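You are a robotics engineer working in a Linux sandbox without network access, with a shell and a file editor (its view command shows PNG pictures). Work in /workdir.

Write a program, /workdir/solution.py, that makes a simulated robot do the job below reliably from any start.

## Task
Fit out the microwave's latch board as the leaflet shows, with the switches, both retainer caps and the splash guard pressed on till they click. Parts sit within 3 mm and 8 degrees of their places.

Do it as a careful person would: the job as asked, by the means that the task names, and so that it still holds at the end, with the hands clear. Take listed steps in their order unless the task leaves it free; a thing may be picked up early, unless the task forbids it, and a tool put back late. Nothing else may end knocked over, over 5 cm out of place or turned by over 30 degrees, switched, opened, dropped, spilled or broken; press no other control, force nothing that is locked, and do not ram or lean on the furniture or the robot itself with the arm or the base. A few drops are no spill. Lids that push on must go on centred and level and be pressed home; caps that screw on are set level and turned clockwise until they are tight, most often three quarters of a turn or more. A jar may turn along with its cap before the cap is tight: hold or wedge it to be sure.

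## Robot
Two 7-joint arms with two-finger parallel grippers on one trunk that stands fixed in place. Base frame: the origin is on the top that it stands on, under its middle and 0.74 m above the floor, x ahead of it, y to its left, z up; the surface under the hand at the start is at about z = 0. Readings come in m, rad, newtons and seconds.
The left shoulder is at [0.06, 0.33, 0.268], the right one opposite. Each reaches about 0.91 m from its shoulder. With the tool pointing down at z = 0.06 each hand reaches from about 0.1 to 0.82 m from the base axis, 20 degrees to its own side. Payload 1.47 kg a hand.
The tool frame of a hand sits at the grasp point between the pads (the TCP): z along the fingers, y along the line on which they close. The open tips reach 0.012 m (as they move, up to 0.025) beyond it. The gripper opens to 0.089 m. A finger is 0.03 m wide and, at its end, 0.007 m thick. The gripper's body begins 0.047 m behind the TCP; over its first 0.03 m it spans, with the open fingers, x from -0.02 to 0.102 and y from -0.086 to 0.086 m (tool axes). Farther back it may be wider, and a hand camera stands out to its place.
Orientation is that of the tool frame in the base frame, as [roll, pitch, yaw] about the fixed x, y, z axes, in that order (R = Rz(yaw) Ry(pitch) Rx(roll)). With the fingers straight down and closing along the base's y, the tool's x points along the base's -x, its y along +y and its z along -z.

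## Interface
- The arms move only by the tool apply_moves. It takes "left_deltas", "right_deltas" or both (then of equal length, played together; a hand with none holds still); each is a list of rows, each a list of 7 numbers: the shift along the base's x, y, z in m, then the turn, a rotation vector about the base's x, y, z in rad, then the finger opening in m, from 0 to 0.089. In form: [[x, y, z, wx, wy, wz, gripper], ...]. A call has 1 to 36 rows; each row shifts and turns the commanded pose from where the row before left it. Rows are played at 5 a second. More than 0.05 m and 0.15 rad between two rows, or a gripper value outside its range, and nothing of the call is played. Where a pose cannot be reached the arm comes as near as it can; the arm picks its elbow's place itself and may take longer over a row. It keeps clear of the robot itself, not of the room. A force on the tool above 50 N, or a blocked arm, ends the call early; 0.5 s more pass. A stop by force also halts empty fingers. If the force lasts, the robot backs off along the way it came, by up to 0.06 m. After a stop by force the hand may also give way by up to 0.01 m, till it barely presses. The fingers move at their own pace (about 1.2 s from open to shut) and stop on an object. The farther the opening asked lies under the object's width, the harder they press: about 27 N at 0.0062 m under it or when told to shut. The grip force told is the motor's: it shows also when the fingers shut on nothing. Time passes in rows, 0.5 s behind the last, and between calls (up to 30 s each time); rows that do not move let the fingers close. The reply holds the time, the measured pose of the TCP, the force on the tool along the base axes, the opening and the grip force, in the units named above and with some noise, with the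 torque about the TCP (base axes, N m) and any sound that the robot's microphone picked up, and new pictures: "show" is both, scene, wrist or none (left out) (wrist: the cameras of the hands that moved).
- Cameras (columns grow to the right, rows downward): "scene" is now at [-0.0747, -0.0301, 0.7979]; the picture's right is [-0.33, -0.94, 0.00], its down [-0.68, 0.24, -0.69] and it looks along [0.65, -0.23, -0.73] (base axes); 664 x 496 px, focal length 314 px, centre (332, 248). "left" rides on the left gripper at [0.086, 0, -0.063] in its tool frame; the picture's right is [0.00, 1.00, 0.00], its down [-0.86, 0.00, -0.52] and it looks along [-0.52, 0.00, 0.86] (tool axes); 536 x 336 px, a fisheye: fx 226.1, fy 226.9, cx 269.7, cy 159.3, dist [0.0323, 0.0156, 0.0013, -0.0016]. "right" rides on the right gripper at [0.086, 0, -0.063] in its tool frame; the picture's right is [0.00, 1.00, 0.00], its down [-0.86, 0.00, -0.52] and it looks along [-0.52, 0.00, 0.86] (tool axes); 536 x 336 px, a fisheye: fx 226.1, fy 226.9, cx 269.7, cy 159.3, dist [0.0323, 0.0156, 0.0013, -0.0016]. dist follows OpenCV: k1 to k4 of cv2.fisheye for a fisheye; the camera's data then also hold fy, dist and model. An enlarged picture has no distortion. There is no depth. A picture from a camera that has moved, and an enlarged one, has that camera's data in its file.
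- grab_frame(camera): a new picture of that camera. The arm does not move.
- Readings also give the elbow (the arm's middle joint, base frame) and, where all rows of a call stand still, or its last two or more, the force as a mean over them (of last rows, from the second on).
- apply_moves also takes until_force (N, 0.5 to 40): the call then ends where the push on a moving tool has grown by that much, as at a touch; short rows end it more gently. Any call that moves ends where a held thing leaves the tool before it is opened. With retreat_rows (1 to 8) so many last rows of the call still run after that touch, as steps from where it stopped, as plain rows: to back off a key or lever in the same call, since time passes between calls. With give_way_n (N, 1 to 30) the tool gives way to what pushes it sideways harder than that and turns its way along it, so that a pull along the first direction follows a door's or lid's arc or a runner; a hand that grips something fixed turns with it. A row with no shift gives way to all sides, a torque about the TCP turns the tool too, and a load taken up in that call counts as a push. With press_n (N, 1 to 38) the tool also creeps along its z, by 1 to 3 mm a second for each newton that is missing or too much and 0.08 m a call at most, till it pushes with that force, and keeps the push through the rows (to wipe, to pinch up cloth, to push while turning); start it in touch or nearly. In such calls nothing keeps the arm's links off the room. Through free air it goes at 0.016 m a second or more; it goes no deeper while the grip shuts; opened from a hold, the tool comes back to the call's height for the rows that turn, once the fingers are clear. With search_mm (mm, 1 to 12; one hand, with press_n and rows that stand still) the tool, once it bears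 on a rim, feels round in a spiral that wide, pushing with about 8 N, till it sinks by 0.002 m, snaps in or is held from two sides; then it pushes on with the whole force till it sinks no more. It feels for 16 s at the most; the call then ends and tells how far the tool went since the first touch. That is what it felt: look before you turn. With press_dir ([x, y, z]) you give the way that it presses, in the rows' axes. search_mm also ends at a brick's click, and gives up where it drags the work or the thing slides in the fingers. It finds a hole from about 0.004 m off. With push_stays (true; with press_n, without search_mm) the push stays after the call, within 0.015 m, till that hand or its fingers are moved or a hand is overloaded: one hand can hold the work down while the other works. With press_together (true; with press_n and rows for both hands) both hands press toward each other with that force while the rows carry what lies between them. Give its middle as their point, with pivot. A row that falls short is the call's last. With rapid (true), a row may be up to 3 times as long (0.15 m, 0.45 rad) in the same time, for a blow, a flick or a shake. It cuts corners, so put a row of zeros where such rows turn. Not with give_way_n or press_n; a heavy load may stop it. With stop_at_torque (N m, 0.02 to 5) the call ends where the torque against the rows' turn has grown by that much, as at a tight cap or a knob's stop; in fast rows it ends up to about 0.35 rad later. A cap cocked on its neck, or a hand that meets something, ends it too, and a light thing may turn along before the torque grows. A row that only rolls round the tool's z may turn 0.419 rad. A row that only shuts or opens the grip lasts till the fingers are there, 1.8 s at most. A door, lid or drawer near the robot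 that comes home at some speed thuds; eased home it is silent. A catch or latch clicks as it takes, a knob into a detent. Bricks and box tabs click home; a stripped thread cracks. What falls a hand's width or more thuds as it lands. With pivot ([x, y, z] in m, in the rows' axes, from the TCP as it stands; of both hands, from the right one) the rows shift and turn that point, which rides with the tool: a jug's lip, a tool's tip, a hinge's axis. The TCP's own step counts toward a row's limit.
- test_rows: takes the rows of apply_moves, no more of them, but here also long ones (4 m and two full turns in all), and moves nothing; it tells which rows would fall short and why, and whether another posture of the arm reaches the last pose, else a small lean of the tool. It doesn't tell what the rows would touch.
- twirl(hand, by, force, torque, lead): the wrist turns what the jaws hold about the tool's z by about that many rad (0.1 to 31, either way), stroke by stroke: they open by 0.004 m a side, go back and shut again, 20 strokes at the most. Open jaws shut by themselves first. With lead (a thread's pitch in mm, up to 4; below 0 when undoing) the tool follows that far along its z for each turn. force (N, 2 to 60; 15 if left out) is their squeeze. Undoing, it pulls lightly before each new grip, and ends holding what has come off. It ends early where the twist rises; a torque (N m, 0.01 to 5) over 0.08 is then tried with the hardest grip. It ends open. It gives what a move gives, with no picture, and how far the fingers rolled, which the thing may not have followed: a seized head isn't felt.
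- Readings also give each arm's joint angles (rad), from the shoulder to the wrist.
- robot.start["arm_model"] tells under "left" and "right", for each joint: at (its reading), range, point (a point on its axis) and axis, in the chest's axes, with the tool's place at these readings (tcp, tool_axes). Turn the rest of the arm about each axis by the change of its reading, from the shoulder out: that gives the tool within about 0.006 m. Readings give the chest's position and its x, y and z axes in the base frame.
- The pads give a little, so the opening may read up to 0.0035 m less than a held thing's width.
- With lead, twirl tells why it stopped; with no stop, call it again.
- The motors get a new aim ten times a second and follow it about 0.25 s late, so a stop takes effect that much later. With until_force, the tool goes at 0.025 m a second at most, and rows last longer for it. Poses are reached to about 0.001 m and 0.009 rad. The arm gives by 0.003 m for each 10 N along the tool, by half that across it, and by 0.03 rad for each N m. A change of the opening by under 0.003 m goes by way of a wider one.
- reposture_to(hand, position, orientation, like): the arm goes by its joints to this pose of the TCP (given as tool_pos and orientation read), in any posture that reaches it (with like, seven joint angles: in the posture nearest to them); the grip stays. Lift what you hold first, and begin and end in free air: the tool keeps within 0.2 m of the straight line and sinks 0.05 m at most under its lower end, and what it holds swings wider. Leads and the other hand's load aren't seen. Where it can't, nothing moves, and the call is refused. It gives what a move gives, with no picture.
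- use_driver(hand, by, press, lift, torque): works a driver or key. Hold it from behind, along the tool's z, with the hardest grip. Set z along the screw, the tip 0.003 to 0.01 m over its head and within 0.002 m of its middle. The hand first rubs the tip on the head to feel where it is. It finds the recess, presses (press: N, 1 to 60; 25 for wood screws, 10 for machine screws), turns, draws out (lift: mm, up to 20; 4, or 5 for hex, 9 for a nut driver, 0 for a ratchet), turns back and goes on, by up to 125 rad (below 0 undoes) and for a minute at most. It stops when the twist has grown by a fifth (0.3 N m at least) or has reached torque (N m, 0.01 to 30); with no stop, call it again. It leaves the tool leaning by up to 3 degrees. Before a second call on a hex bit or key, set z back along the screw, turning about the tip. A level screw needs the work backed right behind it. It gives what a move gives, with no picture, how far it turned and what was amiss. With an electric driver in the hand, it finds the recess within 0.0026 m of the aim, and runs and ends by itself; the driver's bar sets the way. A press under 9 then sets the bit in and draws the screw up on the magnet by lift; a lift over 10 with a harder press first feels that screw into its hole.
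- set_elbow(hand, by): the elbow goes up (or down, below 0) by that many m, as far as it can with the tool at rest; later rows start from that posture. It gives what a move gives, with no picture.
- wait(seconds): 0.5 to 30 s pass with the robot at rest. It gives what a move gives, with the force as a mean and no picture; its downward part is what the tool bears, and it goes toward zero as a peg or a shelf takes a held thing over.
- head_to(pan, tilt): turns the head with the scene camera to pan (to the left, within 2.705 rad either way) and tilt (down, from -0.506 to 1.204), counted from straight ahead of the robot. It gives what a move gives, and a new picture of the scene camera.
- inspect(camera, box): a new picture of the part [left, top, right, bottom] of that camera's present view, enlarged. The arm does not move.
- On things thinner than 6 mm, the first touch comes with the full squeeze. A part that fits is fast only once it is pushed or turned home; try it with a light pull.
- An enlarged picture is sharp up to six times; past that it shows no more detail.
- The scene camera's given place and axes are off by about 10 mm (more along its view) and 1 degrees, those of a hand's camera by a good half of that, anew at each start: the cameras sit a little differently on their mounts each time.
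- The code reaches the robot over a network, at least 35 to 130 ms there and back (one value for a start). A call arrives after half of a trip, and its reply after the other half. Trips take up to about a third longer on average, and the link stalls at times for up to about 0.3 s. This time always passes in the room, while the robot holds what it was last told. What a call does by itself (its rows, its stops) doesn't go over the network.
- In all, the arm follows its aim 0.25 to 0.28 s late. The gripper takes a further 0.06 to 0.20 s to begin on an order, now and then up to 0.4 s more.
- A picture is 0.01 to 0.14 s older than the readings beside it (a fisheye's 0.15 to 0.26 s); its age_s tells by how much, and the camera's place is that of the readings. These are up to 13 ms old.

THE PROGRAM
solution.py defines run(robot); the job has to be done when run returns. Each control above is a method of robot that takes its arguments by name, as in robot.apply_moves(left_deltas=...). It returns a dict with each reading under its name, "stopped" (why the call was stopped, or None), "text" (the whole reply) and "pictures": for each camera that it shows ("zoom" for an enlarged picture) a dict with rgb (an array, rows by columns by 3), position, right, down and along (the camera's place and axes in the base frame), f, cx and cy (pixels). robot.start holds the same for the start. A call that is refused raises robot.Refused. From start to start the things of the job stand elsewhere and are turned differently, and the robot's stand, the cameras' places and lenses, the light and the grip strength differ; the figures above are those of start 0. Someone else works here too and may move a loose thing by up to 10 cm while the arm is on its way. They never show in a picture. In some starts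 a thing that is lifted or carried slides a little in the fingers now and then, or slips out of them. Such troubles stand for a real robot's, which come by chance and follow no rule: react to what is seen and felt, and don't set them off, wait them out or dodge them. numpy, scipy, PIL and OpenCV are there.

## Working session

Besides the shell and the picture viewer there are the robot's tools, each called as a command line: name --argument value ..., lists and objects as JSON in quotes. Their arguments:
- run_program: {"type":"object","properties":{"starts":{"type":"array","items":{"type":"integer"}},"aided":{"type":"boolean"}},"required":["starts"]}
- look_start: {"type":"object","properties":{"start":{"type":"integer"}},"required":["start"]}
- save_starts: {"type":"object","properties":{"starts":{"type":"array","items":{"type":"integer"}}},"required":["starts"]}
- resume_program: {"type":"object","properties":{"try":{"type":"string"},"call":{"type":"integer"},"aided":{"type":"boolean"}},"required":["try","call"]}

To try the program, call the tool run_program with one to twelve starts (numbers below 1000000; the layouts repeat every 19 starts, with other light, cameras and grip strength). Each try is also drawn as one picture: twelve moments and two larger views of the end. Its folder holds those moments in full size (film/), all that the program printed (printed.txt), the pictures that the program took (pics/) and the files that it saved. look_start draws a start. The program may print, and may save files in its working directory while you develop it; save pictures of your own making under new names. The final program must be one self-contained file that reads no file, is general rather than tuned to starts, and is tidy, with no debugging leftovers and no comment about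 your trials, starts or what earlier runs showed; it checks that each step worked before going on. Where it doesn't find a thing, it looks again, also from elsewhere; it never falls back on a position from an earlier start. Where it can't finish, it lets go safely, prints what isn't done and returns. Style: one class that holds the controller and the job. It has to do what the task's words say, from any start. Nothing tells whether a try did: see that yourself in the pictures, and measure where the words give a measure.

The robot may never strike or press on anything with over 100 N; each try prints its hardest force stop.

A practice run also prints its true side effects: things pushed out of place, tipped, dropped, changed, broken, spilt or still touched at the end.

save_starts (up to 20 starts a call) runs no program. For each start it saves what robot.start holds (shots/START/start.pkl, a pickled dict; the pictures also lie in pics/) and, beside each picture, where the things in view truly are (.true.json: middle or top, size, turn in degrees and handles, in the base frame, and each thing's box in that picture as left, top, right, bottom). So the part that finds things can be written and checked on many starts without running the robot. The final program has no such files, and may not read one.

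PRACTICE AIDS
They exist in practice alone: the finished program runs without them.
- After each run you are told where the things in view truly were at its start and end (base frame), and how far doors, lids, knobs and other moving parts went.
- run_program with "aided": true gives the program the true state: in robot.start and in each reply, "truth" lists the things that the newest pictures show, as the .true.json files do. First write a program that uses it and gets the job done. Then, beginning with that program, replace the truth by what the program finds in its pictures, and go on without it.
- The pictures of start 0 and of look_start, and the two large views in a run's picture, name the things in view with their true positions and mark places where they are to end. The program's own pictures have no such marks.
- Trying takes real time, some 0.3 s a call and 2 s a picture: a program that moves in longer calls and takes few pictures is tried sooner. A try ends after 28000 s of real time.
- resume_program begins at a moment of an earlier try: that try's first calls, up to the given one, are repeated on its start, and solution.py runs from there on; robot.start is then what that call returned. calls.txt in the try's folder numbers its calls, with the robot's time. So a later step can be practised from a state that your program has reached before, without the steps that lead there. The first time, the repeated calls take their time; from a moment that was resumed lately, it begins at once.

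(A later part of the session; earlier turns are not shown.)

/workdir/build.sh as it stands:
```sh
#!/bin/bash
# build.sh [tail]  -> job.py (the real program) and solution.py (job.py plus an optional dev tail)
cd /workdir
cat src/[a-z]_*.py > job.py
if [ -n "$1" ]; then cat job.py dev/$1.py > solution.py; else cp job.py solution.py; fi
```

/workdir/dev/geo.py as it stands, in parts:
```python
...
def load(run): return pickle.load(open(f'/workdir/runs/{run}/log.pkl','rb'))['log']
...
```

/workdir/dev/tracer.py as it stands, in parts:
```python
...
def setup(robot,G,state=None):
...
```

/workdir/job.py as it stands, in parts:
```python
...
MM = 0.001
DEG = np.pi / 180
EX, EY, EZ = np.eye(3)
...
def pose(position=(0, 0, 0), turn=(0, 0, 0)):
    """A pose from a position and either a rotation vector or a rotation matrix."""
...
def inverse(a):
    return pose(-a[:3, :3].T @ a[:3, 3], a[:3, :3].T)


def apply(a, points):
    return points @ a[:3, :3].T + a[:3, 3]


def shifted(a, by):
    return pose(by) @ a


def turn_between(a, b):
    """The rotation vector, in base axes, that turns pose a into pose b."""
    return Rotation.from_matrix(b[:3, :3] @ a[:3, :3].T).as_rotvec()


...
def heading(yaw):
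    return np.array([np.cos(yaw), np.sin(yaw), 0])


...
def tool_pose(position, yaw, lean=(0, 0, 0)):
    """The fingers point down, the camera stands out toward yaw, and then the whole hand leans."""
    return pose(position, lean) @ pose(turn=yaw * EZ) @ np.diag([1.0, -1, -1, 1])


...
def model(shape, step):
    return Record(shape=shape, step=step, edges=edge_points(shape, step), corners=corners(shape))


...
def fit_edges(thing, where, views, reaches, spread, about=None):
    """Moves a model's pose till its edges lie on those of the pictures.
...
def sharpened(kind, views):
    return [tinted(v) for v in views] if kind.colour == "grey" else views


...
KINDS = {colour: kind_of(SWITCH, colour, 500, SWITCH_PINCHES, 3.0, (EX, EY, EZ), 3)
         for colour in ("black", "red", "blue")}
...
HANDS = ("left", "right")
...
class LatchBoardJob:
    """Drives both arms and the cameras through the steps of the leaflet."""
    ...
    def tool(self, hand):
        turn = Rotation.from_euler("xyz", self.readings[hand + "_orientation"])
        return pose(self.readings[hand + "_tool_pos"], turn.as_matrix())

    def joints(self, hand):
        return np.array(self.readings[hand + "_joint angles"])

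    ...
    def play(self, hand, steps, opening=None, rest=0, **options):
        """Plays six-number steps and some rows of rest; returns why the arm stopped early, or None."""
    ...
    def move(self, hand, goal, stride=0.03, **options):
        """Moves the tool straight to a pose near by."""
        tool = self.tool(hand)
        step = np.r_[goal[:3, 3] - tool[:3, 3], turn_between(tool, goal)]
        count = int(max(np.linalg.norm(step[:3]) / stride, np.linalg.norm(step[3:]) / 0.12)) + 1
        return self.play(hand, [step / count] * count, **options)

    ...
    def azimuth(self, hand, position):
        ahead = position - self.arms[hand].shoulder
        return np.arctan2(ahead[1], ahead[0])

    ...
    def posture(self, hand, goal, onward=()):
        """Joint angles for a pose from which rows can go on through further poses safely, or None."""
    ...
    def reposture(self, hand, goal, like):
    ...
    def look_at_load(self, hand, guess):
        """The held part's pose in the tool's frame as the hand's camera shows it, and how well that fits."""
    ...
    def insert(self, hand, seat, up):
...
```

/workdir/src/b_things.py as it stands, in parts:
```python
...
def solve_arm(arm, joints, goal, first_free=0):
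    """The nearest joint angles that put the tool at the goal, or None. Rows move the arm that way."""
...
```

View /tmp/a.png

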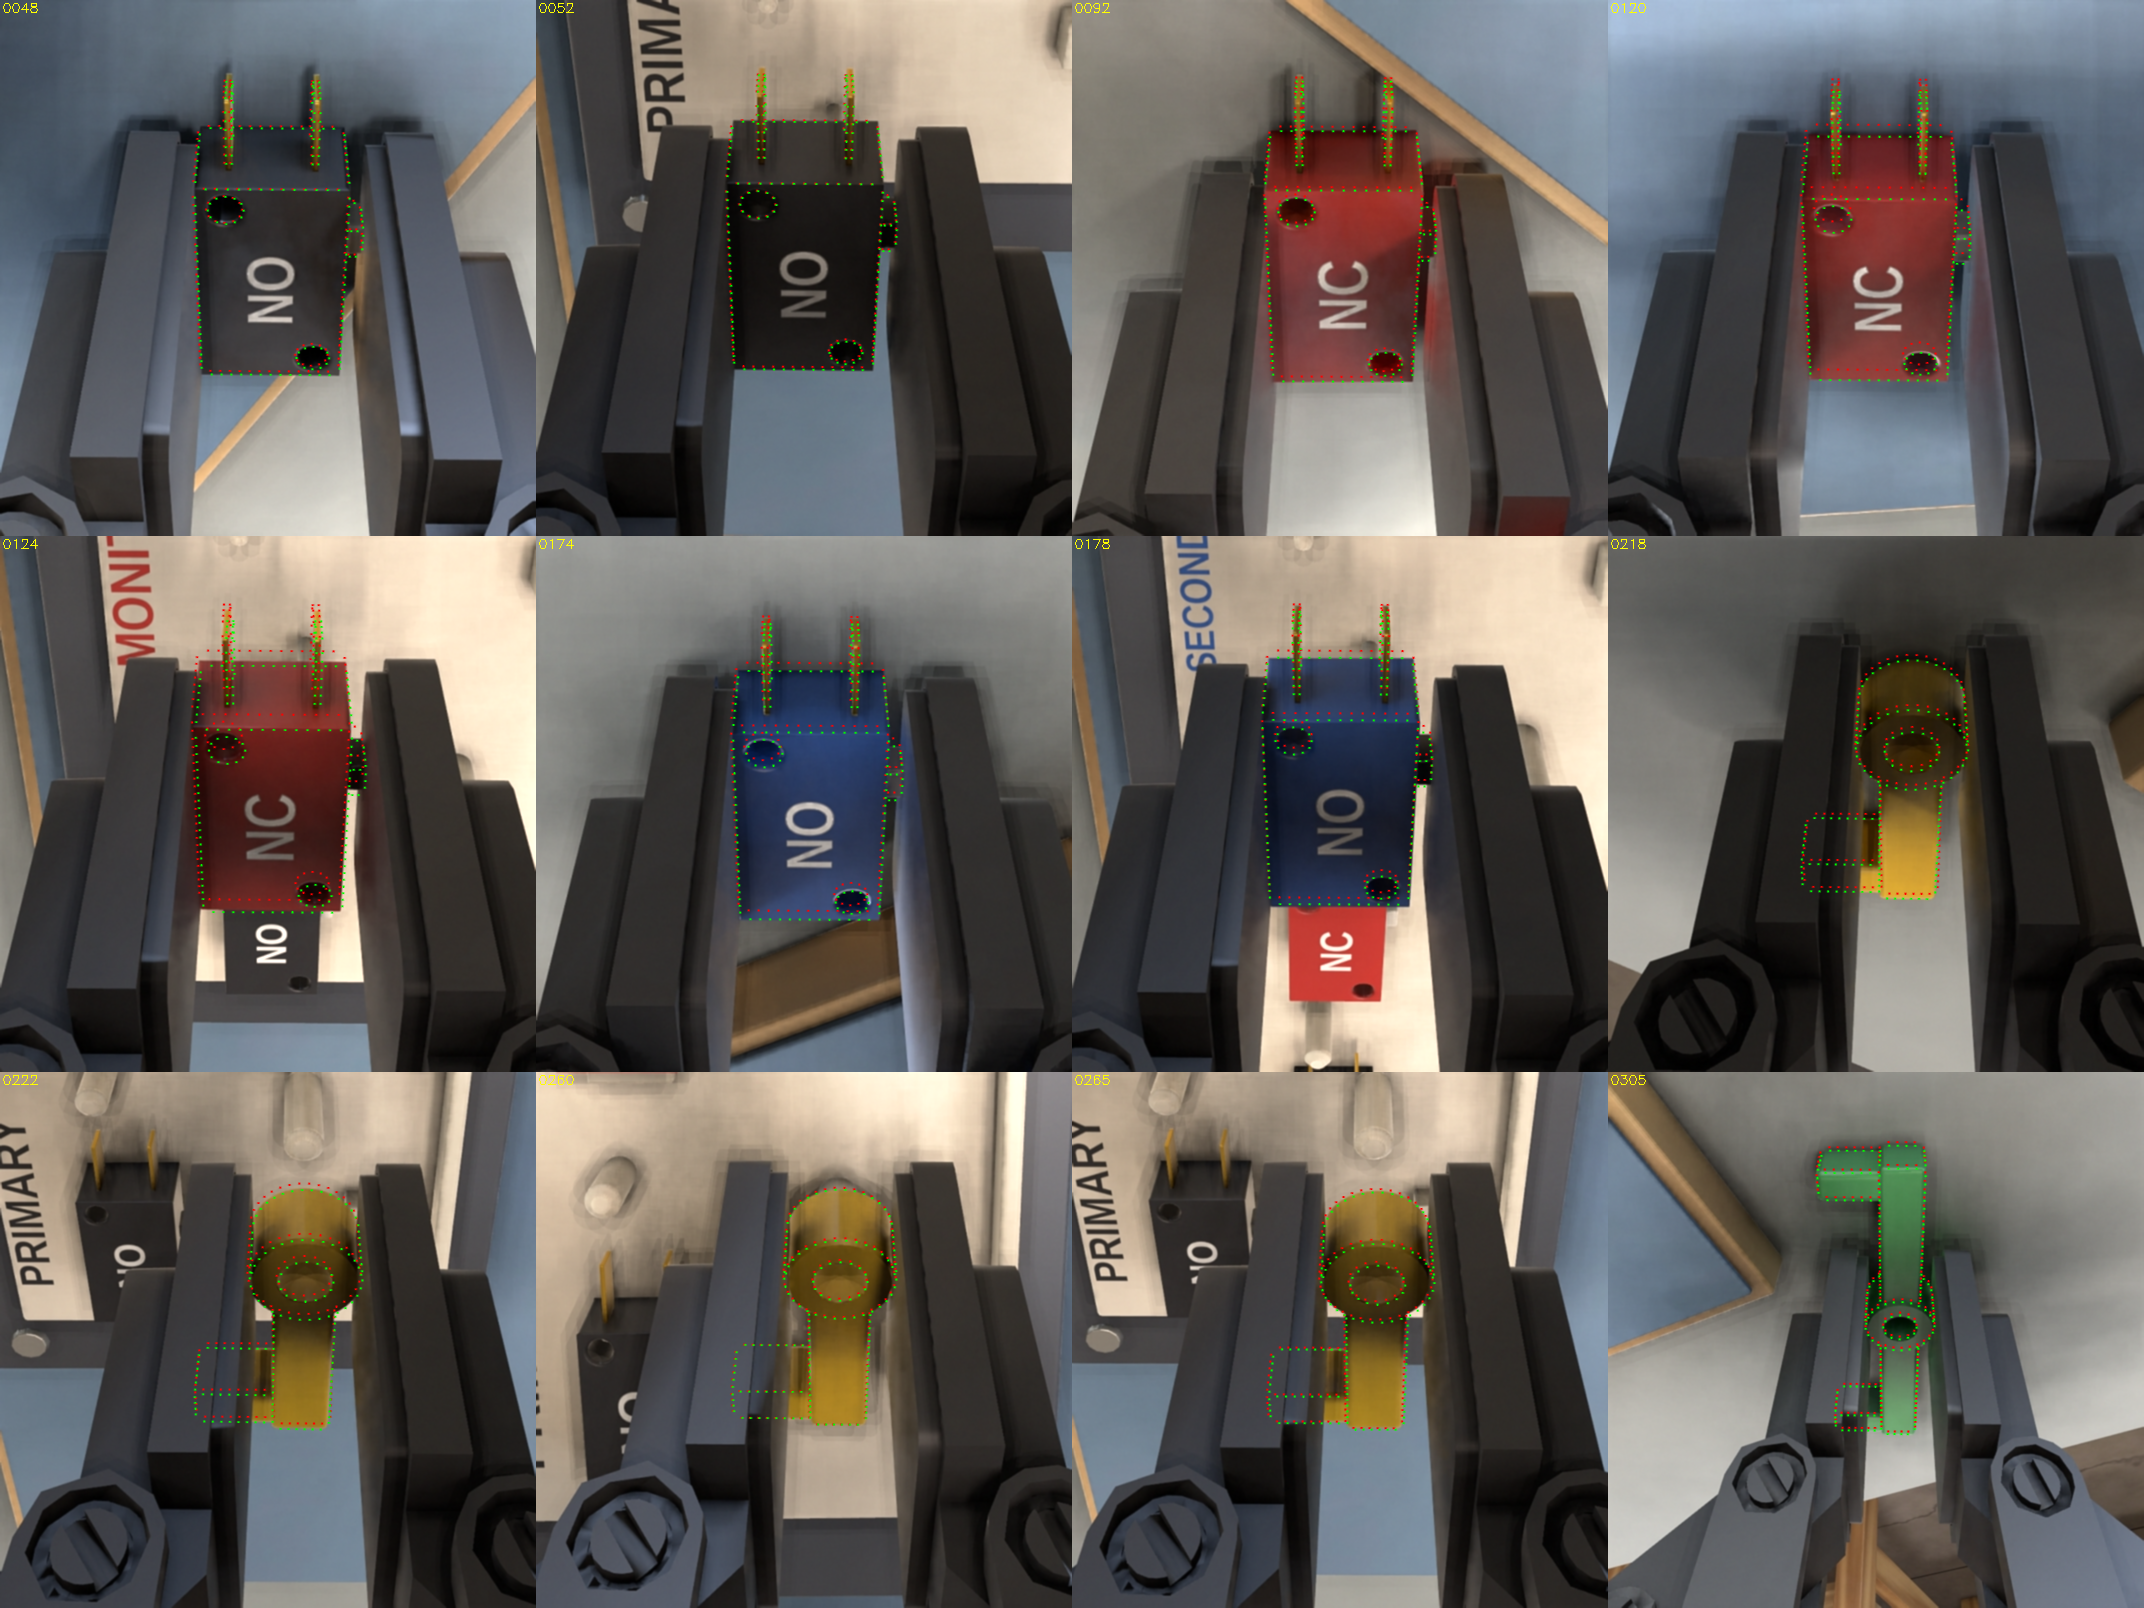

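```bash
cd /workdir/dev && cat > /tmp/t.py <<'E'
import sys; sys.path.insert(0,'/workdir/dev')
from d import *
for run in ('016_start18','016_start4'):
  for f in sorted(glob.glob(f'/workdir/runs/{run}/views/*_load.pkl')):
    d=pickle.load(open(f,'rb')); v=d['views'][0]; K=KINDS[d['name']]; c=K.model.corners; mid=(c.max(0)+c.min(0))/2
    p=apply(v.tool@d['held'],mid); T=min(d['truth'],key=lambda t:np.linalg.norm(t['centre']-p))
    v.image=v.image.astype('f4'); about=v.tool@pose(apply(d['held'],mid))
    fit=fit_edges(K.model,v.tool@d['seen'],sharpened(K,[v]),np.array([1,.6,.4,.4])*MM,[3*MM,.5*MM,3*MM,.003,.05,.01],about)
    print(f[-13:-9],d['name'],T['name'][:8],'truth-pred (tool axes)',v.tool[:3,:3].T@(T['centre']-p)*1000,'tilt',T['tilt'],'seen',(apply(d['seen'],mid)-apply(d['held'],mid))*1000,'free z',(apply(inverse(v.tool)@fit,mid)-apply(d['held'],mid))*1000)
E
python /tmp/t.py; grep -n "pick\|load\|stopped" ../runs/016_start4/printed.txt | cut -c1-200 | head -50
```

```text
0048 black black do truth-pred (tool axes) [ 0.16 -0.17  0.06] tilt 1 seen [-0.41  0.16  0.08] free z [ 0.05  0.17 -0.36]
0052 black black do truth-pred (tool axes) [ 0.24 -0.33 -0.37] tilt 1 seen [-0.3   0.1   0.05] free z [ 0.21  0.09 -0.45]
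0092 red red door truth-pred (tool axes) [-0.12  0.52  0.06] tilt 0 seen [-0.63  0.09  0.03] free z [ 0.13  0.09 -0.8 ]
0120 red red door truth-pred (tool axes) [-0.04 -0.39 -0.99] tilt 1 seen [-1.7   0.13  0.01] free z [-0.72  0.13 -0.94]
0124 red red door truth-pred (tool axes) [ 0.28  0.36 -0.46] tilt 1 seen [-2.09  0.36 -0.01] free z [-0.38  0.09 -1.32]
0174 blue blue doo truth-pred (tool axes) [-0.42 -0.09  0.05] tilt 0 seen [-1.22  0.16  0.04] free z [-0.32  0.15 -0.87]
0178 blue blue doo truth-pred (tool axes) [ 0.03 -0.3  -0.26] tilt 0 seen [-0.96  0.01 -0.05] free z [-0.2   0.09 -1.1 ]
0218 yellow yellow s truth-pred (tool axes) [ 0.26 -0.59 -0.28] tilt 0 seen [-0.93 -0.11 -0.01] free z [-0.36 -0.11 -0.54]
0222 yellow yellow s truth-pred (tool axes) [-0.04 -0.94 -0.64] tilt 0 seen [-1.08  0.09 -0.01] free z [-0.37 -0.12 -0.48]
0260 yellow yellow s truth-pred (tool axes) [-0.4  -0.11  0.85] tilt 19 seen [-0.23  0.1   0.  ] free z [-0.64  0.11  0.38]
0265 yellow yellow s truth-pred (tool axes) [-0.69 -0.22  0.61] tilt 0 seen [-0.53  0.25  0.  ] free z [-0.71  0.06  0.45]
0305 green green sw truth-pred (tool axes) [-0.58 -0.46 -0.25] tilt 0 seen [-0.81  0.01 -0.01] free z [-0.23  0.01 -0.78]
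0310 green green sw truth-pred (tool axes) [-0.69 -0.14  0.17] tilt 0 seen [-1.07  0.56 -0.01] free z [-0.67  0.05 -0.3 ]
0351 cap black re truth-pred (tool axes) [ 0.07 -0.4  -0.25] tilt 0 seen [0.02 0.24 0.  ] free z [-1.38  0.19  1.3 ]
0355 cap black re truth-pred (tool axes) [-0.09 -0.01 -0.05] tilt 0 seen [0.08 0.25 0.  ] free z [-0.47  0.17  0.35]
0396 cap black re truth-pred (tool axes) [-0.12 -0.33 -0.25] tilt 0 seen [-0.12  0.07  0.  ] free z [-1.21  0.12  1.01]
0400 cap black re truth-pred (tool axes) [-0.11  0.11  0.26] tilt 0 seen [-0.2   0.16  0.  ] free z [-0.97  0.13  0.61]
0437 guard splash g truth-pred (tool axes) [-0.2   0.12 -0.71] tilt 1 seen [-2.34  0.21 -0.  ] free z [-1.38  0.23 -0.27]
0441 guard splash g truth-pred (tool axes) [-0.88 -0.06 -0.71] tilt 0 seen [-1.64  0.24  0.01] free z [-1.76  0.24  0.06]
0049 black black do truth-pred (tool axes) [ 0.16 -0.21 -0.06] tilt 0 seen [-0.6  -0.01  0.04] free z [-0.25 -0.01 -0.36]
0053 black black do truth-pred (tool axes) [-0.21  0.03 -0.44] tilt 0 seen [-1.23  0.23  0.01] free z [ 0.05  0.04 -0.81]
0094 red red door truth-pred (tool axes) [ 0.09 -0.29  0.04] tilt 0 seen [-0.59  0.05  0.04] free z [-0.4   0.05 -0.19]
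0098 red red door truth-pred (tool axes) [ 0.19  0.03 -0.54] tilt 0 seen [-0.57  0.03 -0.02] free z [-0.15  0.02 -0.61]
0139 blue blue doo truth-pred (tool axes) [-0.1   0.69  0.06] tilt 0 seen [-0.51  0.02  0.01] free z [ 0.17  0.01 -0.68]
0143 blue blue doo truth-pred (tool axes) [-0.06  0.35  1.85] tilt 1 seen [ 0.95 -0.15 -0.12] free z [ 0.06 -0.01  0.83]
0169 blue blue doo truth-pred (tool axes) [ 0.48 -0.42 -0.06] tilt 0 seen [-0.18  0.01  0.04] free z [-0.08  0.01 -0.19]
0173 blue blue doo truth-pred (tool axes) [ 0.32  0.2  -0.16] tilt 0 seen [-0.06 -0.12 -0.05] free z [ 0.07 -0.01 -0.4 ]
0213 yellow yellow s truth-pred (tool axes) [-0.45  0.08 -0.33] tilt 0 seen [-1.29 -0.1  -0.  ] free z [-0.23 -0.08 -0.95]
0217 yellow yellow s truth-pred (tool axes) [-0.16  0.16 -1.06] tilt 1 seen [-1.26 -0.01 -0.  ] free z [-0.56 -0.08 -0.63]
0256 green green sw truth-pred (tool axes) [-0.12  0.62 -0.24] tilt 0 seen [-0.42 -0.04 -0.  ] free z [ 0.11 -0.03 -0.66]
0261 green green sw truth-pred (tool axes) [ 0.22  0.02 -1.35] tilt 0 seen [-1.96 -0.32 -0.02] free z [-0.57 -0.01 -0.97]
0287 green green sw truth-pred (tool axes) [ 0.02  0.15 -0.36] tilt 0 seen [-0.28 -0.04 -0.  ] free z [ 0.14 -0.04 -0.52]
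0291 green green sw truth-pred (tool axes) [ 0.1  -0.04 -0.27] tilt 0 seen [-0.42 -0.11 -0.  ] free z [-0.33 -0.01  0.2 ]
0330 cap black re truth-pred (tool axes) [-0.58 -0.3  -0.25] tilt 0 seen [-0.36 -0.08 -0.01] free z [-1.17 -0.07  0.78]
0334 cap black re truth-pred (tool axes) [-0.4  -0.47  0.25] tilt 0 seen [-0.51 -0.15  0.  ] free z [-1.25 -0.01  0.84]
7:[ 41   95s] mplan black left w=17.9 open=28.0 pick [  54.8 -156.9    9.3] lean 0 put [-14.1 -68.2  27.2] lean 0 0.1s
8:[ 49  113s]   load black w 18.0 held [-0.9 -1.  26.8] seen-held [-0.  -0.7  0.  -0.9  0.  -0. ] support 0.70
9:[ 53  124s]   load black w 18.0 held [-0.9 -1.  26.8] seen-held [ 0.2 -1.3  0.  -0.6  0.  -0. ] support 0.74
17:      #60 apply l n=7 d=[  0.1   0.1 -12.2] g=10.0 {'until_force': 4} -> p=[338.   70.8  56.6] F=[-0.9 -1.1 -1.3] w=18.0/21.9 snap stopped in row 7 (left hand): the force on the tool changed by as 
25:[ 85  184s] mplan red left w=17.9 open=28.0 pick [203.6 109.8  -2.6] lean 0 put [-14.1  -2.2  27.2] lean 0 0.1s
26:[ 94  204s]   load red w 18.1 held [-1.8 -1.  25.8] seen-held [ 0.  -0.6  0.  -0.5  0.   0.1] support 0.75
27:[ 98  222s]   load red w 18.1 held [-1.8 -1.  25.8] seen-held [ 0.  -0.6  0.  -0.   0.1 -0.1] support 0.77
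35:      #105 apply l n=7 d=[  0.2   0.9 -12.3] g=10.0 {'until_force': 4} -> p=[338.  138.3  55.8] F=[ 1.  -3.5 -2.1] w=18.1/22.4 snap stopped in row 7 (left hand): the force on the tool changed by as
43:[130  282s] mplan blue left w=17.9 open=28.0 pick [-70.9 301.6  -2.6] lean 0 put [-14.1  63.8  27.3] lean 0 0.2s
44:[139  301s]   load blue w 17.7 held [-2.9 -1.  25.6] seen-held [ 0.  -0.5  0.  -0.3  0.   0. ] support 0.72
45:[143  317s]   load blue w 17.7 held [-2.9 -1.  25.6] seen-held [-0.2  1.1  0.   1.4  0.  -0.2] support 0.76
47:      #145 apply l n=14 d=[ -0.4  -0.1 -53.7] g=10.0 {'until_force': 2} -> p=[422.1 294.1  38.8] F=[-0.4  0.1  0.9] w=17.7/22.7  stopped in row 14 (left hand): the force on the tool changed by as m
50:[161  351s] mplan blue left w=17.9 open=28.0 pick [ 68.9 154.3   9.3] lean 0 put [-14.1  63.8  27.3] lean 0 0.1s
51:[169  370s]   load blue w 18.0 held [-3.1 -1.  26.1] seen-held [ 0.  -0.3  0.  -0.9  0.  -0. ] support 0.71
52:[173  384s]   load blue w 18.0 held [-3.1 -1.  26.1] seen-held [-0.1 -0.1  0.1 -0.2  0.  -0.3] support 0.79
60:      #180 apply l n=6 d=[ -0.    0.2 -11.9] g=10.0 {'until_force': 4} -> p=[338.  205.2  56.2] F=[ 1.5  1.4 -1.3] w=18.0/23.0 snap stopped in row 6 (left hand): the force on the tool changed by as
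68:[205  434s] mplan yellow left w=14.1 open=24.1 pick [ -17.7 -156.     9.3] lean 0 put [ 14.  -40.   27.3] lean 0 0.1s
69:[213  447s]   load yellow w 13.1 held [ 0.5  0.  26.7] seen-held [-0.1 -1.3 -0.  -0.  -0.  -0.3] support 0.67
70:[217  454s]   load yellow w 13.1 held [ 0.5  0.  26.7] seen-held [ 0.1 -1.3 -0.  -0.1 -0.  -0.6] support 0.65
78:      #224 apply l n=12 d=[  0.3   0.7 -22.3] g=6.1 {'until_force': 4} -> p=[366.3 100.6  56.4] F=[-0.4  0.3  0.5] w=13.1/17.1  stopped in row 12 (left hand): the force on the tool changed by as mu
86:[249  499s] mplan green left w=14.1 open=24.1 pick [161.  281.4  -2.6] lean 0 put [14.  33.  27.3] lean 0 0.1s
87:[256  511s]   load green w 13.0 held [-2.   0.  26.3] seen-held [ 0.   0.5  0.   0.6  0.  -0.1] support 0.64
88:[261  521s]   load green w 13.0 held [-2.   0.  26.3] seen-held [ 0.3  2.1  0.   1.2 -0.   0. ] support 0.65
90:      #263 apply l n=14 d=[ -0.3   0.1 -53.9] g=6.1 {'until_force': 2} -> p=[419.4 300.2  37.3] F=[-0.9  0.4  0.3] w=13.0/16.9  stopped in row 14 (left hand): the force on the tool changed by as mu
93:[279  563s] mplan green left w=14.1 open=24.1 pick [ 65.3 160.4   9.3] lean 0 put [14.  33.  27.3] lean 0 0.1s
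94:[287  583s]   load green w 13.3 held [-0.1  0.  25.4] seen-held [ 0.   0.3  0.   0.4  0.  -0.1] support 0.70
95:[291  594s]   load green w 13.3 held [-0.1  0.  25.4] seen-held [ 0.1  0.4  0.  -0.2  0.   0.1] support 0.68
103:      #298 apply l n=11 d=[  0.8   0.4 -21.3] g=6.1 {'until_force': 4} -> p=[365.9 172.7  70.5] F=[-0.7  0.2 -1.3] w=13.3/16.9  stopped in row 5 (left hand): the force on the tool changed by as mu
110:[322  654s] mplan cap left w=14.8 open=24.8 pick [199.4 -92.3  -2.2] lean 0 put [ 14.  -40.   38.2] lean 0 0.4s
111:[330  667s]   load cap w 14.9 held [-0.5  0.  26.9] seen-held [-0.1 -0.4  0.  -0.3  0.  -0. ] support 0.62
112:[334  674s]   load cap w 14.9 held [-0.5  0.  26.9] seen-held [-0.2 -0.5 -0.  -0.1  0.1 -0. ] support 0.63
120:      #341 apply l n=7 d=[ -0.6  -0.5 -13.2] g=6.8 {'until_force': 4} -> p=[366.  100.3  68.5] F=[-0.6  2.4  2.6] w=14.9/21.1  stopped in row 7 (left hand): the force on the tool changed by as muc
```

```bash
cd /workdir && cat > dev/exp.py <<'E'


def run(robot):
    import sys,pickle; sys.path.insert(0,'/workdir/dev')
    import tracer
    S=pickle.load(open('/workdir/runs/016_start18/state_0124_insert.pkl','rb'))
    j,r,P,show=tracer.setup(robot,globals(),S['state']); hand,seat,up=S['args']; r.loud=True
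    above=shifted(seat,10*MM*up)
    def rep(T): j.reposture(hand,T,j.joints(hand)); print('   err',(j.tool(hand)[:3,3]-T[:3,3])*1000,turn_between(T,j.tool(hand))*1000)
    for k in range(3): rep(shifted(above,(k%2)*3*MM*up))
    j.play(hand,[],rest=2)
    for k in range(3): j.play(hand,[[0,0,(-1)**k*1e-3,0,0,0]])
    for dx,dy in((1.5,0),(0,-1.5),(-1.5,1.5),(0,0)):
        P('offset',dx,dy); rep(shifted(above,np.array([dx,dy,-1.5])*MM))
        t=j.readings['t']; j.play(hand,[],rest=3,press_n=12,search_mm=3); print(j.readings['t']-t,j.readings['text'][:900] if dx==1.5 else '')
        j.play(hand,[],rest=2)
        for k in range(1): j.move(hand,shifted(j.tool(hand),14*MM*up),stride=.002,until_force=25)
        j.look_at_load(hand,j.arms[hand].load.seen)
E
./build.sh exp
```

```text
(no output)
```

resume_program --try "016_start18" --call 124

```text
start 18: the program ran to its end; ended at 247 s after 31 calls; force stops 0; side effects: latch monitor is still touched; picture: runs/017_start18/film.png
truly, at the start (base frame, m): yellow switch lever middle [0.535, -0.105, 0.005], turned -143.0 degrees; green switch lever middle [0.528, 0.379, 0.005], turned 154.0 degrees; black door switch middle [0.492, 0.128, 0.017], turned 119.0 degrees; red door switch middle [0.333, -0.104, 0.005], turned 132.0 degrees; blue door switch middle [0.539, 0.267, 0.005], turned -31.0 degrees; black retainer cap middle [0.536, 0.024, 0.006], turned 112.0 degrees; black retainer cap middle [0.278, 0.398, 0.006], turned -49.0 degrees; splash guard middle [0.433, 0.211, 0.026], turned -91.0 degrees; latch board middle [0.352, 0.14, 0.03], turned 90.0 degrees; latch job board middle [0.4, 0.14, 0.006], turned 90.0 degrees; latch leaflet middle [0.169, 0.036, 0.133], turned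 88.0 degrees
truly, at the end (base frame, m): yellow switch lever middle [0.535, -0.105, 0.005], turned -143.0 degrees; green switch lever middle [0.528, 0.379, 0.005], turned 154.0 degrees; black door switch middle [0.337, 0.075, 0.035], turned 90.0 degrees; red door switch middle [0.338, 0.141, 0.049], turned 90.0 degrees; blue door switch middle [0.539, 0.267, 0.005], turned -31.0 degrees; black retainer cap middle [0.536, 0.024, 0.006], turned 112.0 degrees; black retainer cap middle [0.278, 0.398, 0.006], turned -49.0 degrees; splash guard middle [0.433, 0.211, 0.026], turned -91.0 degrees; latch board middle [0.351, 0.14, 0.03], turned 90.0 degrees; latch job board middle [0.4, 0.14, 0.006], turned 90.0 degrees; latch leaflet middle [0.169, 0.036, 0.133], turned 88.0 degrees; idler job board middle [0.22, -0.1, -0.234], turned 90.0 degrees
ply l n=7 d=[ 0.  0. 14.] g=10.0 {'until_force': 25} -> p=[337.4 138.6  71.6] F=[ 0.3 -1.  -0.1] w=18.3/23.6 pop 
[ 13   35s]   load red w 18.3 held [-1.3 -1.  27.5] seen-held [-0.1 -1.7  0.  -0.3 -0.   0.2] support 0.75
[ 13   35s] offset 0 -1.5
      #14 repos l n=1 d=[0. 0. 0.] g=0.0  -> p=[338.2 135.   66.1] F=[-0.2  0.5  0.1] w=18.3/23.7  
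   err [ 0.3 -0.5  0.1] [-3.9 -3.6 -0.5]
      #15 apply l n=3 d=[0. 0. 0.] g=10.0 {'press_n': 12, 'search_mm': 3} -> p=[337.4 138.3  57. ] F=[ 0.8 -0.4  0.2] w=18.3/24.3 snap stopped in row 3 (left hand): it sank and bears again, or is held from two sides; the commanded pose is now th
6.0 
      #16 apply l n=2 d=[0. 0. 0.] g=10.0  -> p=[337.4 138.3  57. ] F=[ 0.4 -1.   0.5] w=18.3/23.6  
      #17 apply l n=7 d=[ 0.  0. 14.] g=10.0 {'until_force': 25} -> p=[337.8 138.   71.1] F=[-0.5 -0.8  1. ] w=18.3/24.1 pop 
[ 19   61s]   load red w 18.3 held [-1.3 -1.  27.5] seen-held [-0.1 -1.7  0.  -0.5  0.   0.2] support 0.74
[ 19   62s] offset -1.5 1.5
      #20 repos l n=1 d=[0. 0. 0.] g=0.0  -> p=[336.3 138.7  65.5] F=[ 0.1  0.2 -0.1] w=18.3/23.9  
   err [-0.1  0.2 -0.5] [-1.9  0.6 -2.5]
      #21 apply l n=3 d=[0. 0. 0.] g=10.0 {'press_n': 12, 'search_mm': 3} -> p=[337.4 138.3  57.1] F=[0.4 0.5 0.6] w=18.3/24.7 snap stopped in row 3 (left hand): it sank and bears again, or is held from two sides; the commanded pose is now th
2.4000000000000057 
      #22 apply l n=2 d=[0. 0. 0.] g=10.0  -> p=[337.4 138.3  57.1] F=[0.6 0.  0.9] w=18.3/24.0  
      #23 apply l n=8 d=[ 0.  0. 14.] g=10.0 {'until_force': 25} -> p=[336.4 137.7  71.1] F=[-0.3 -0.7 -0.7] w=18.3/23.5 pop 
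[ 25   77s]   load red w 18.3 held [-1.3 -1.  27.5] seen-held [ 0.  -1.9  0.  -0.8 -0.   0.2] support 0.75
[ 25   77s] offset 0 0
      #26 repos l n=1 d=[0. 0. 0.] g=0.0  -> p=[337.9 136.9  66. ] F=[ 0.5 -0.1 -0.5] w=18.3/24.0  
   err [-0.  -0.1 -0. ] [ 2.1 -1.6 -4.5]
      #27 apply l n=3 d=[0. 0. 0.] g=10.0 {'press_n': 12, 'search_mm': 3} -> p=[337.4 138.6  57. ] F=[ 1.6 -1.   0.1] w=18.3/24.1 snap stopped in row 3 (left hand): it sank and bears again, or is held from two sides; the commanded pose is now th
3.9000000000000057 
      #28 apply l n=2 d=[0. 0. 0.] g=10.0  -> p=[337.4 138.5  57. ] F=[ 1.4 -1.2  0. ] w=18.3/23.7  
      #29 apply l n=7 d=[ 0.  0. 14.] g=10.0 {'until_force': 25} -> p=[337.2 138.7  70.6] F=[ 0.1 -0.5 -0.9] w=18.3/23.6 pop 
[ 31   97s]   load red w 18.3 held [-1.3 -1.  27.5] seen-held [ 0.4 -2.4  0.  -0.8 -0.   0.1] support 0.72
```

```bash
cd /workdir && head -30 runs/017_start18/printed.txt | cut -c1-1000; python - <<'E'
import json,glob
for s in (18,4,0):
    for f in sorted(glob.glob(f'/workdir/shots/{s}/pics/*.true.json')):
        print(s,[(t['name'],t['centre']) for t in json.load(open(f))['things'] if 'latch' in t['name'] or 'idler' in t['name']])
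E
```

```text
      #1 repos l n=1 d=[0. 0. 0.] g=0.0  -> p=[337.6 137.   67.2] F=[-0.4  0.2 -0.6] w=18.3/24.0  
   err [-0.3  0.  -0.3] [-1.9 -1.6 -2.5]
      #2 repos l n=1 d=[0. 0. 0.] g=0.0  -> p=[338.  136.8  71.1] F=[ 0.  -0.5  0.5] w=18.3/24.1  
   err [ 0.1 -0.2  0.6] [-3.9 -3.6 -2.5]
      #3 repos l n=1 d=[0. 0. 0.] g=0.0  -> p=[337.5 136.9  67.2] F=[0.7 0.4 0.7] w=18.3/24.1  
   err [-0.4 -0.1 -0.3] [-3.9 -1.6 -2.5]
      #4 apply l n=2 d=[0. 0. 0.] g=10.0  -> p=[337.6 136.9  67.5] F=[ 0.4  0.8 -0.3] w=18.3/23.1  
      #5 apply l n=1 d=[0. 0. 1.] g=10.0  -> p=[337.7 137.   68.9] F=[-0.4  0.1  0. ] w=18.3/23.7  
      #6 apply l n=1 d=[ 0.  0. -1.] g=10.0  -> p=[337.5 137.   67.4] F=[ 0.7  0.1 -0.4] w=18.3/23.9  
      #7 apply l n=1 d=[0. 0. 1.] g=10.0  -> p=[337.5 137.1  68.6] F=[ 0.   0.7 -0.2] w=18.3/24.0  
[  7   11s] offset 1.5 0
      #8 repos l n=1 d=[0. 0. 0.] g=0.0  -> p=[339.3 136.5  65.9] F=[ 0.   0.1 -0.8] w=18.3/23.7  
   err [-0.1 -0.5 -0.1] [-3.9 -1.6 -2.5]
      #9 apply l n=3 d=[0. 0. 0.] g=10.0 {'press_n': 12, 'search_mm': 3} -> p=[337.6 138.4  57.3] F=[ 0.  -0.4  0.8] w=18.3/24.0 snap stopped in row 3 (left hand): it sank and bears again, or is held from two sides; the commanded pose is now th
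6.0 t: 213.4
left_tool_pos: [0.3376, 0.1384, 0.0573]
left_orientation: [3.14, 0.004, 1.571]
left_ft_force: [0.0, -0.4, 0.8]
left_mean force: [-0.32, -0.38, 7.28]
left_wrist_torque: [-0.01, 0.03, 0.03]
left_gripper_width: 0.0183
left_gripper_force: 24.0
left_joint angles: [0.819, -0.094, -0.222, 2.723, -0.038, 0.508, 2.201]
left_elbow: [0.0855, 0.3223, 0.5638]
right_tool_pos: [0.3799, -0.5001, 0.3001]
right_orientation: [-3.14, -0.002, -2.537]
right_ft_force: [0.1, 1.4, -0.2]
right_mean force: [-0.03, 0.03, -0.02]
right_wrist_torque: [-0.02, 0.01, 0.0]
right_gripper_width: 0.0887
18 [('latch board', [0.352, 0.14, 0.03]), ('latch job board', [0.4, 0.14, 0.006]), ('latch leaflet', [0.169, 0.036, 0.133])]
18 [('latch board', [0.352, 0.14, 0.03]), ('latch job board', [0.4, 0.14, 0.006]), ('latch leaflet', [0.169, 0.036, 0.133])]
18 [('latch board', [0.352, 0.14, 0.03]), ('latch job board', [0.4, 0.14, 0.006]), ('latch leaflet', [0.169, 0.036, 0.133])]
4 [('latch board', [0.352, 0.14, 0.03]), ('latch job board', [0.4, 0.14, 0.006]), ('latch leaflet', [0.159, 0.02, 0.133])]
4 [('latch board', [0.352, 0.14, 0.03]), ('latch job board', [0.4, 0.14, 0.006]), ('latch leaflet', [0.159, 0.02, 0.133])]
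4 [('latch board', [0.352, 0.14, 0.03]), ('latch job board', [0.4, 0.14, 0.006]), ('latch leaflet', [0.159, 0.02, 0.133])]
0 [('latch leaflet', [0.224, -0.234, 0.133]), ('latch board', [0.402, -0.11, 0.03]), ('latch job board', [0.45, -0.11, 0.006])]
0 [('latch leaflet', [0.224, -0.234, 0.133]), ('latch board', [0.402, -0.11, 0.03]), ('latch job board', [0.45, -0.11, 0.006])]
0 [('latch leaflet', [0.224, -0.234, 0.133]), ('latch board', [0.402, -0.11, 0.03]), ('latch job board', [0.45, -0.11, 0.006])]
```

```bash
cd /workdir/dev && cat >> d.py <<'E'
def restore(run,call,tag='step'):
    "the job as it was at a saved state"
    import glob
    run=run if run.startswith('/') else '/workdir/runs/'+run
    f=[f for f in sorted(glob.glob(f'{run}/state_*_{tag}.pkl')) if int(f.split('state_')[1][:4])<=call][-1]
    S=pickle.load(open(f,'rb')); j=LatchBoardJob.__new__(LatchBoardJob); j.__dict__.update(S['state']); return j
def kept(run,call):
    run=run if run.startswith('/') else '/workdir/runs/'+run
    d=pickle.load(open(glob.glob(f'{run}/views/{call:04d}_*.pkl')[0],'rb'))
    for v in d['views']: v.image=v.image.astype('f4')
    return d
E
cat > /tmp/t.py <<'E'
import sys; sys.path.insert(0,'/workdir/dev')
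from d import *
j=restore('016_start4',355); L=pickle.load(open('/workdir/runs/016_start4/log.pkl','rb'))
for n in range(355,366): print(n+1,L[n][0],{k:np.round(v,2) if k!='hand' and k!='camera' else v for k,v in L[n][1].items()})
spot=np.array([.247,.291,.006]); print(show(inverse(j.stand)@pose(spot)))
for h in HANDS:
  for lean in (0,.3,-.3):
    az=j.azimuth(h,spot)
    print(h,lean,[j.posture(h,tool_pose([*spot[:2],.11],az+y,lean*np.cross(EZ,heading(az))),[tool_pose([*spot[:2],.03],az+y,lean*np.cross(EZ,heading(az)))]) is not None for y in np.arange(-5,7)*30*DEG])
h='left';az=j.azimuth(h,spot); arm=j.arms[h]
for z in (.11,.07,.03):
  for r in(.19,.22,.25):
    p=arm.shoulder*[1,1,0]+r*heading(az)+z*EZ
    print(z,r,solve_arm(arm,[-az,.1,0,2.2,0,.85,0],tool_pose(p,az)))
print(arm.limits.T)
E
python /tmp/t.py
```

```text
356 reposture_to {'hand': 'left', 'position': array([0.38, 0.5 , 0.3 ]), 'orientation': array([ 3.14,  0.  , -0.68]), 'like': array([ 0.71, -0.74, -0.88,  2.19, -0.54,  1.49, -0.64])}
357 inspect {'camera': 'scene', 'box': array([297, 216, 475, 370])}
358 inspect {'camera': 'scene', 'box': array([163, 196, 349, 333])}
359 reposture_to {'hand': 'right', 'position': array([0.25, 0.29, 0.11]), 'orientation': array([ 3.14,  0.  , -1.23]), 'like': array([ 1.27,  0.73, -0.  ,  1.33,  0.  ,  1.08,  2.5 ])}
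360 wait {'seconds': np.float64(0.5)}
361 inspect {'camera': 'right', 'box': array([232, 103, 316, 187])}
362 reposture_to {'hand': 'right', 'position': array([ 0.38, -0.5 ,  0.3 ]), 'orientation': array([-3.14,  0.  , -2.59]), 'like': array([ 0.41, -0.56, -0.71,  2.21, -0.36,  1.39,  2.44])}
363 inspect {'camera': 'scene', 'box': array([297, 216, 475, 370])}
364 inspect {'camera': 'scene', 'box': array([163, 196, 349, 333])}
365 reposture_to {'hand': 'right', 'position': array([0.25, 0.29, 0.11]), 'orientation': array([ 3.14,  0.  , -1.23]), 'like': array([ 1.27,  0.73, -0.  ,  1.33,  0.  ,  1.08,  2.5 ])}
366 wait {'seconds': np.float64(0.5)}
[-13.2 270.7   6.1   0.    0.    0.3]
left 0 [False, False, False, False, False, False, False, False, False, False, False, False]
left 0.3 [False, False, True, True, False, False, False, True, True, True, False, False]
left -0.3 [False, False, False, False, False, False, False, False, False, False, False, False]
right 0 [True, False, False, False, True, True, True, False, False, False, False, False]
right 0.3 [False, False, False, False, False, False, False, False, False, False, False, False]
right -0.3 [False, False, False, False, False, False, False, False, False, False, False, False]
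0.11 0.19 None
0.11 0.22 [ 0.21 -0.79  0.    3.04  0.    0.89  0.  ]
0.11 0.25 [ 0.21 -0.62  0.    2.95  0.    0.81  0.  ]
0.07 0.19 None
0.07 0.22 None
0.07 0.25 [ 0.21 -0.47  0.    3.    0.    0.61  0.  ]
0.03 0.19 None
0.03 0.22 None
0.03 0.25 [ 0.21 -0.27  0.    3.02  0.    0.39  0.  ]
[[-3.05 -2.02 -3.05 -0.05 -3.05 -1.66 -3.05]
 [ 3.05  2.06  3.05  3.16  3.05  3.11  3.05]]
```

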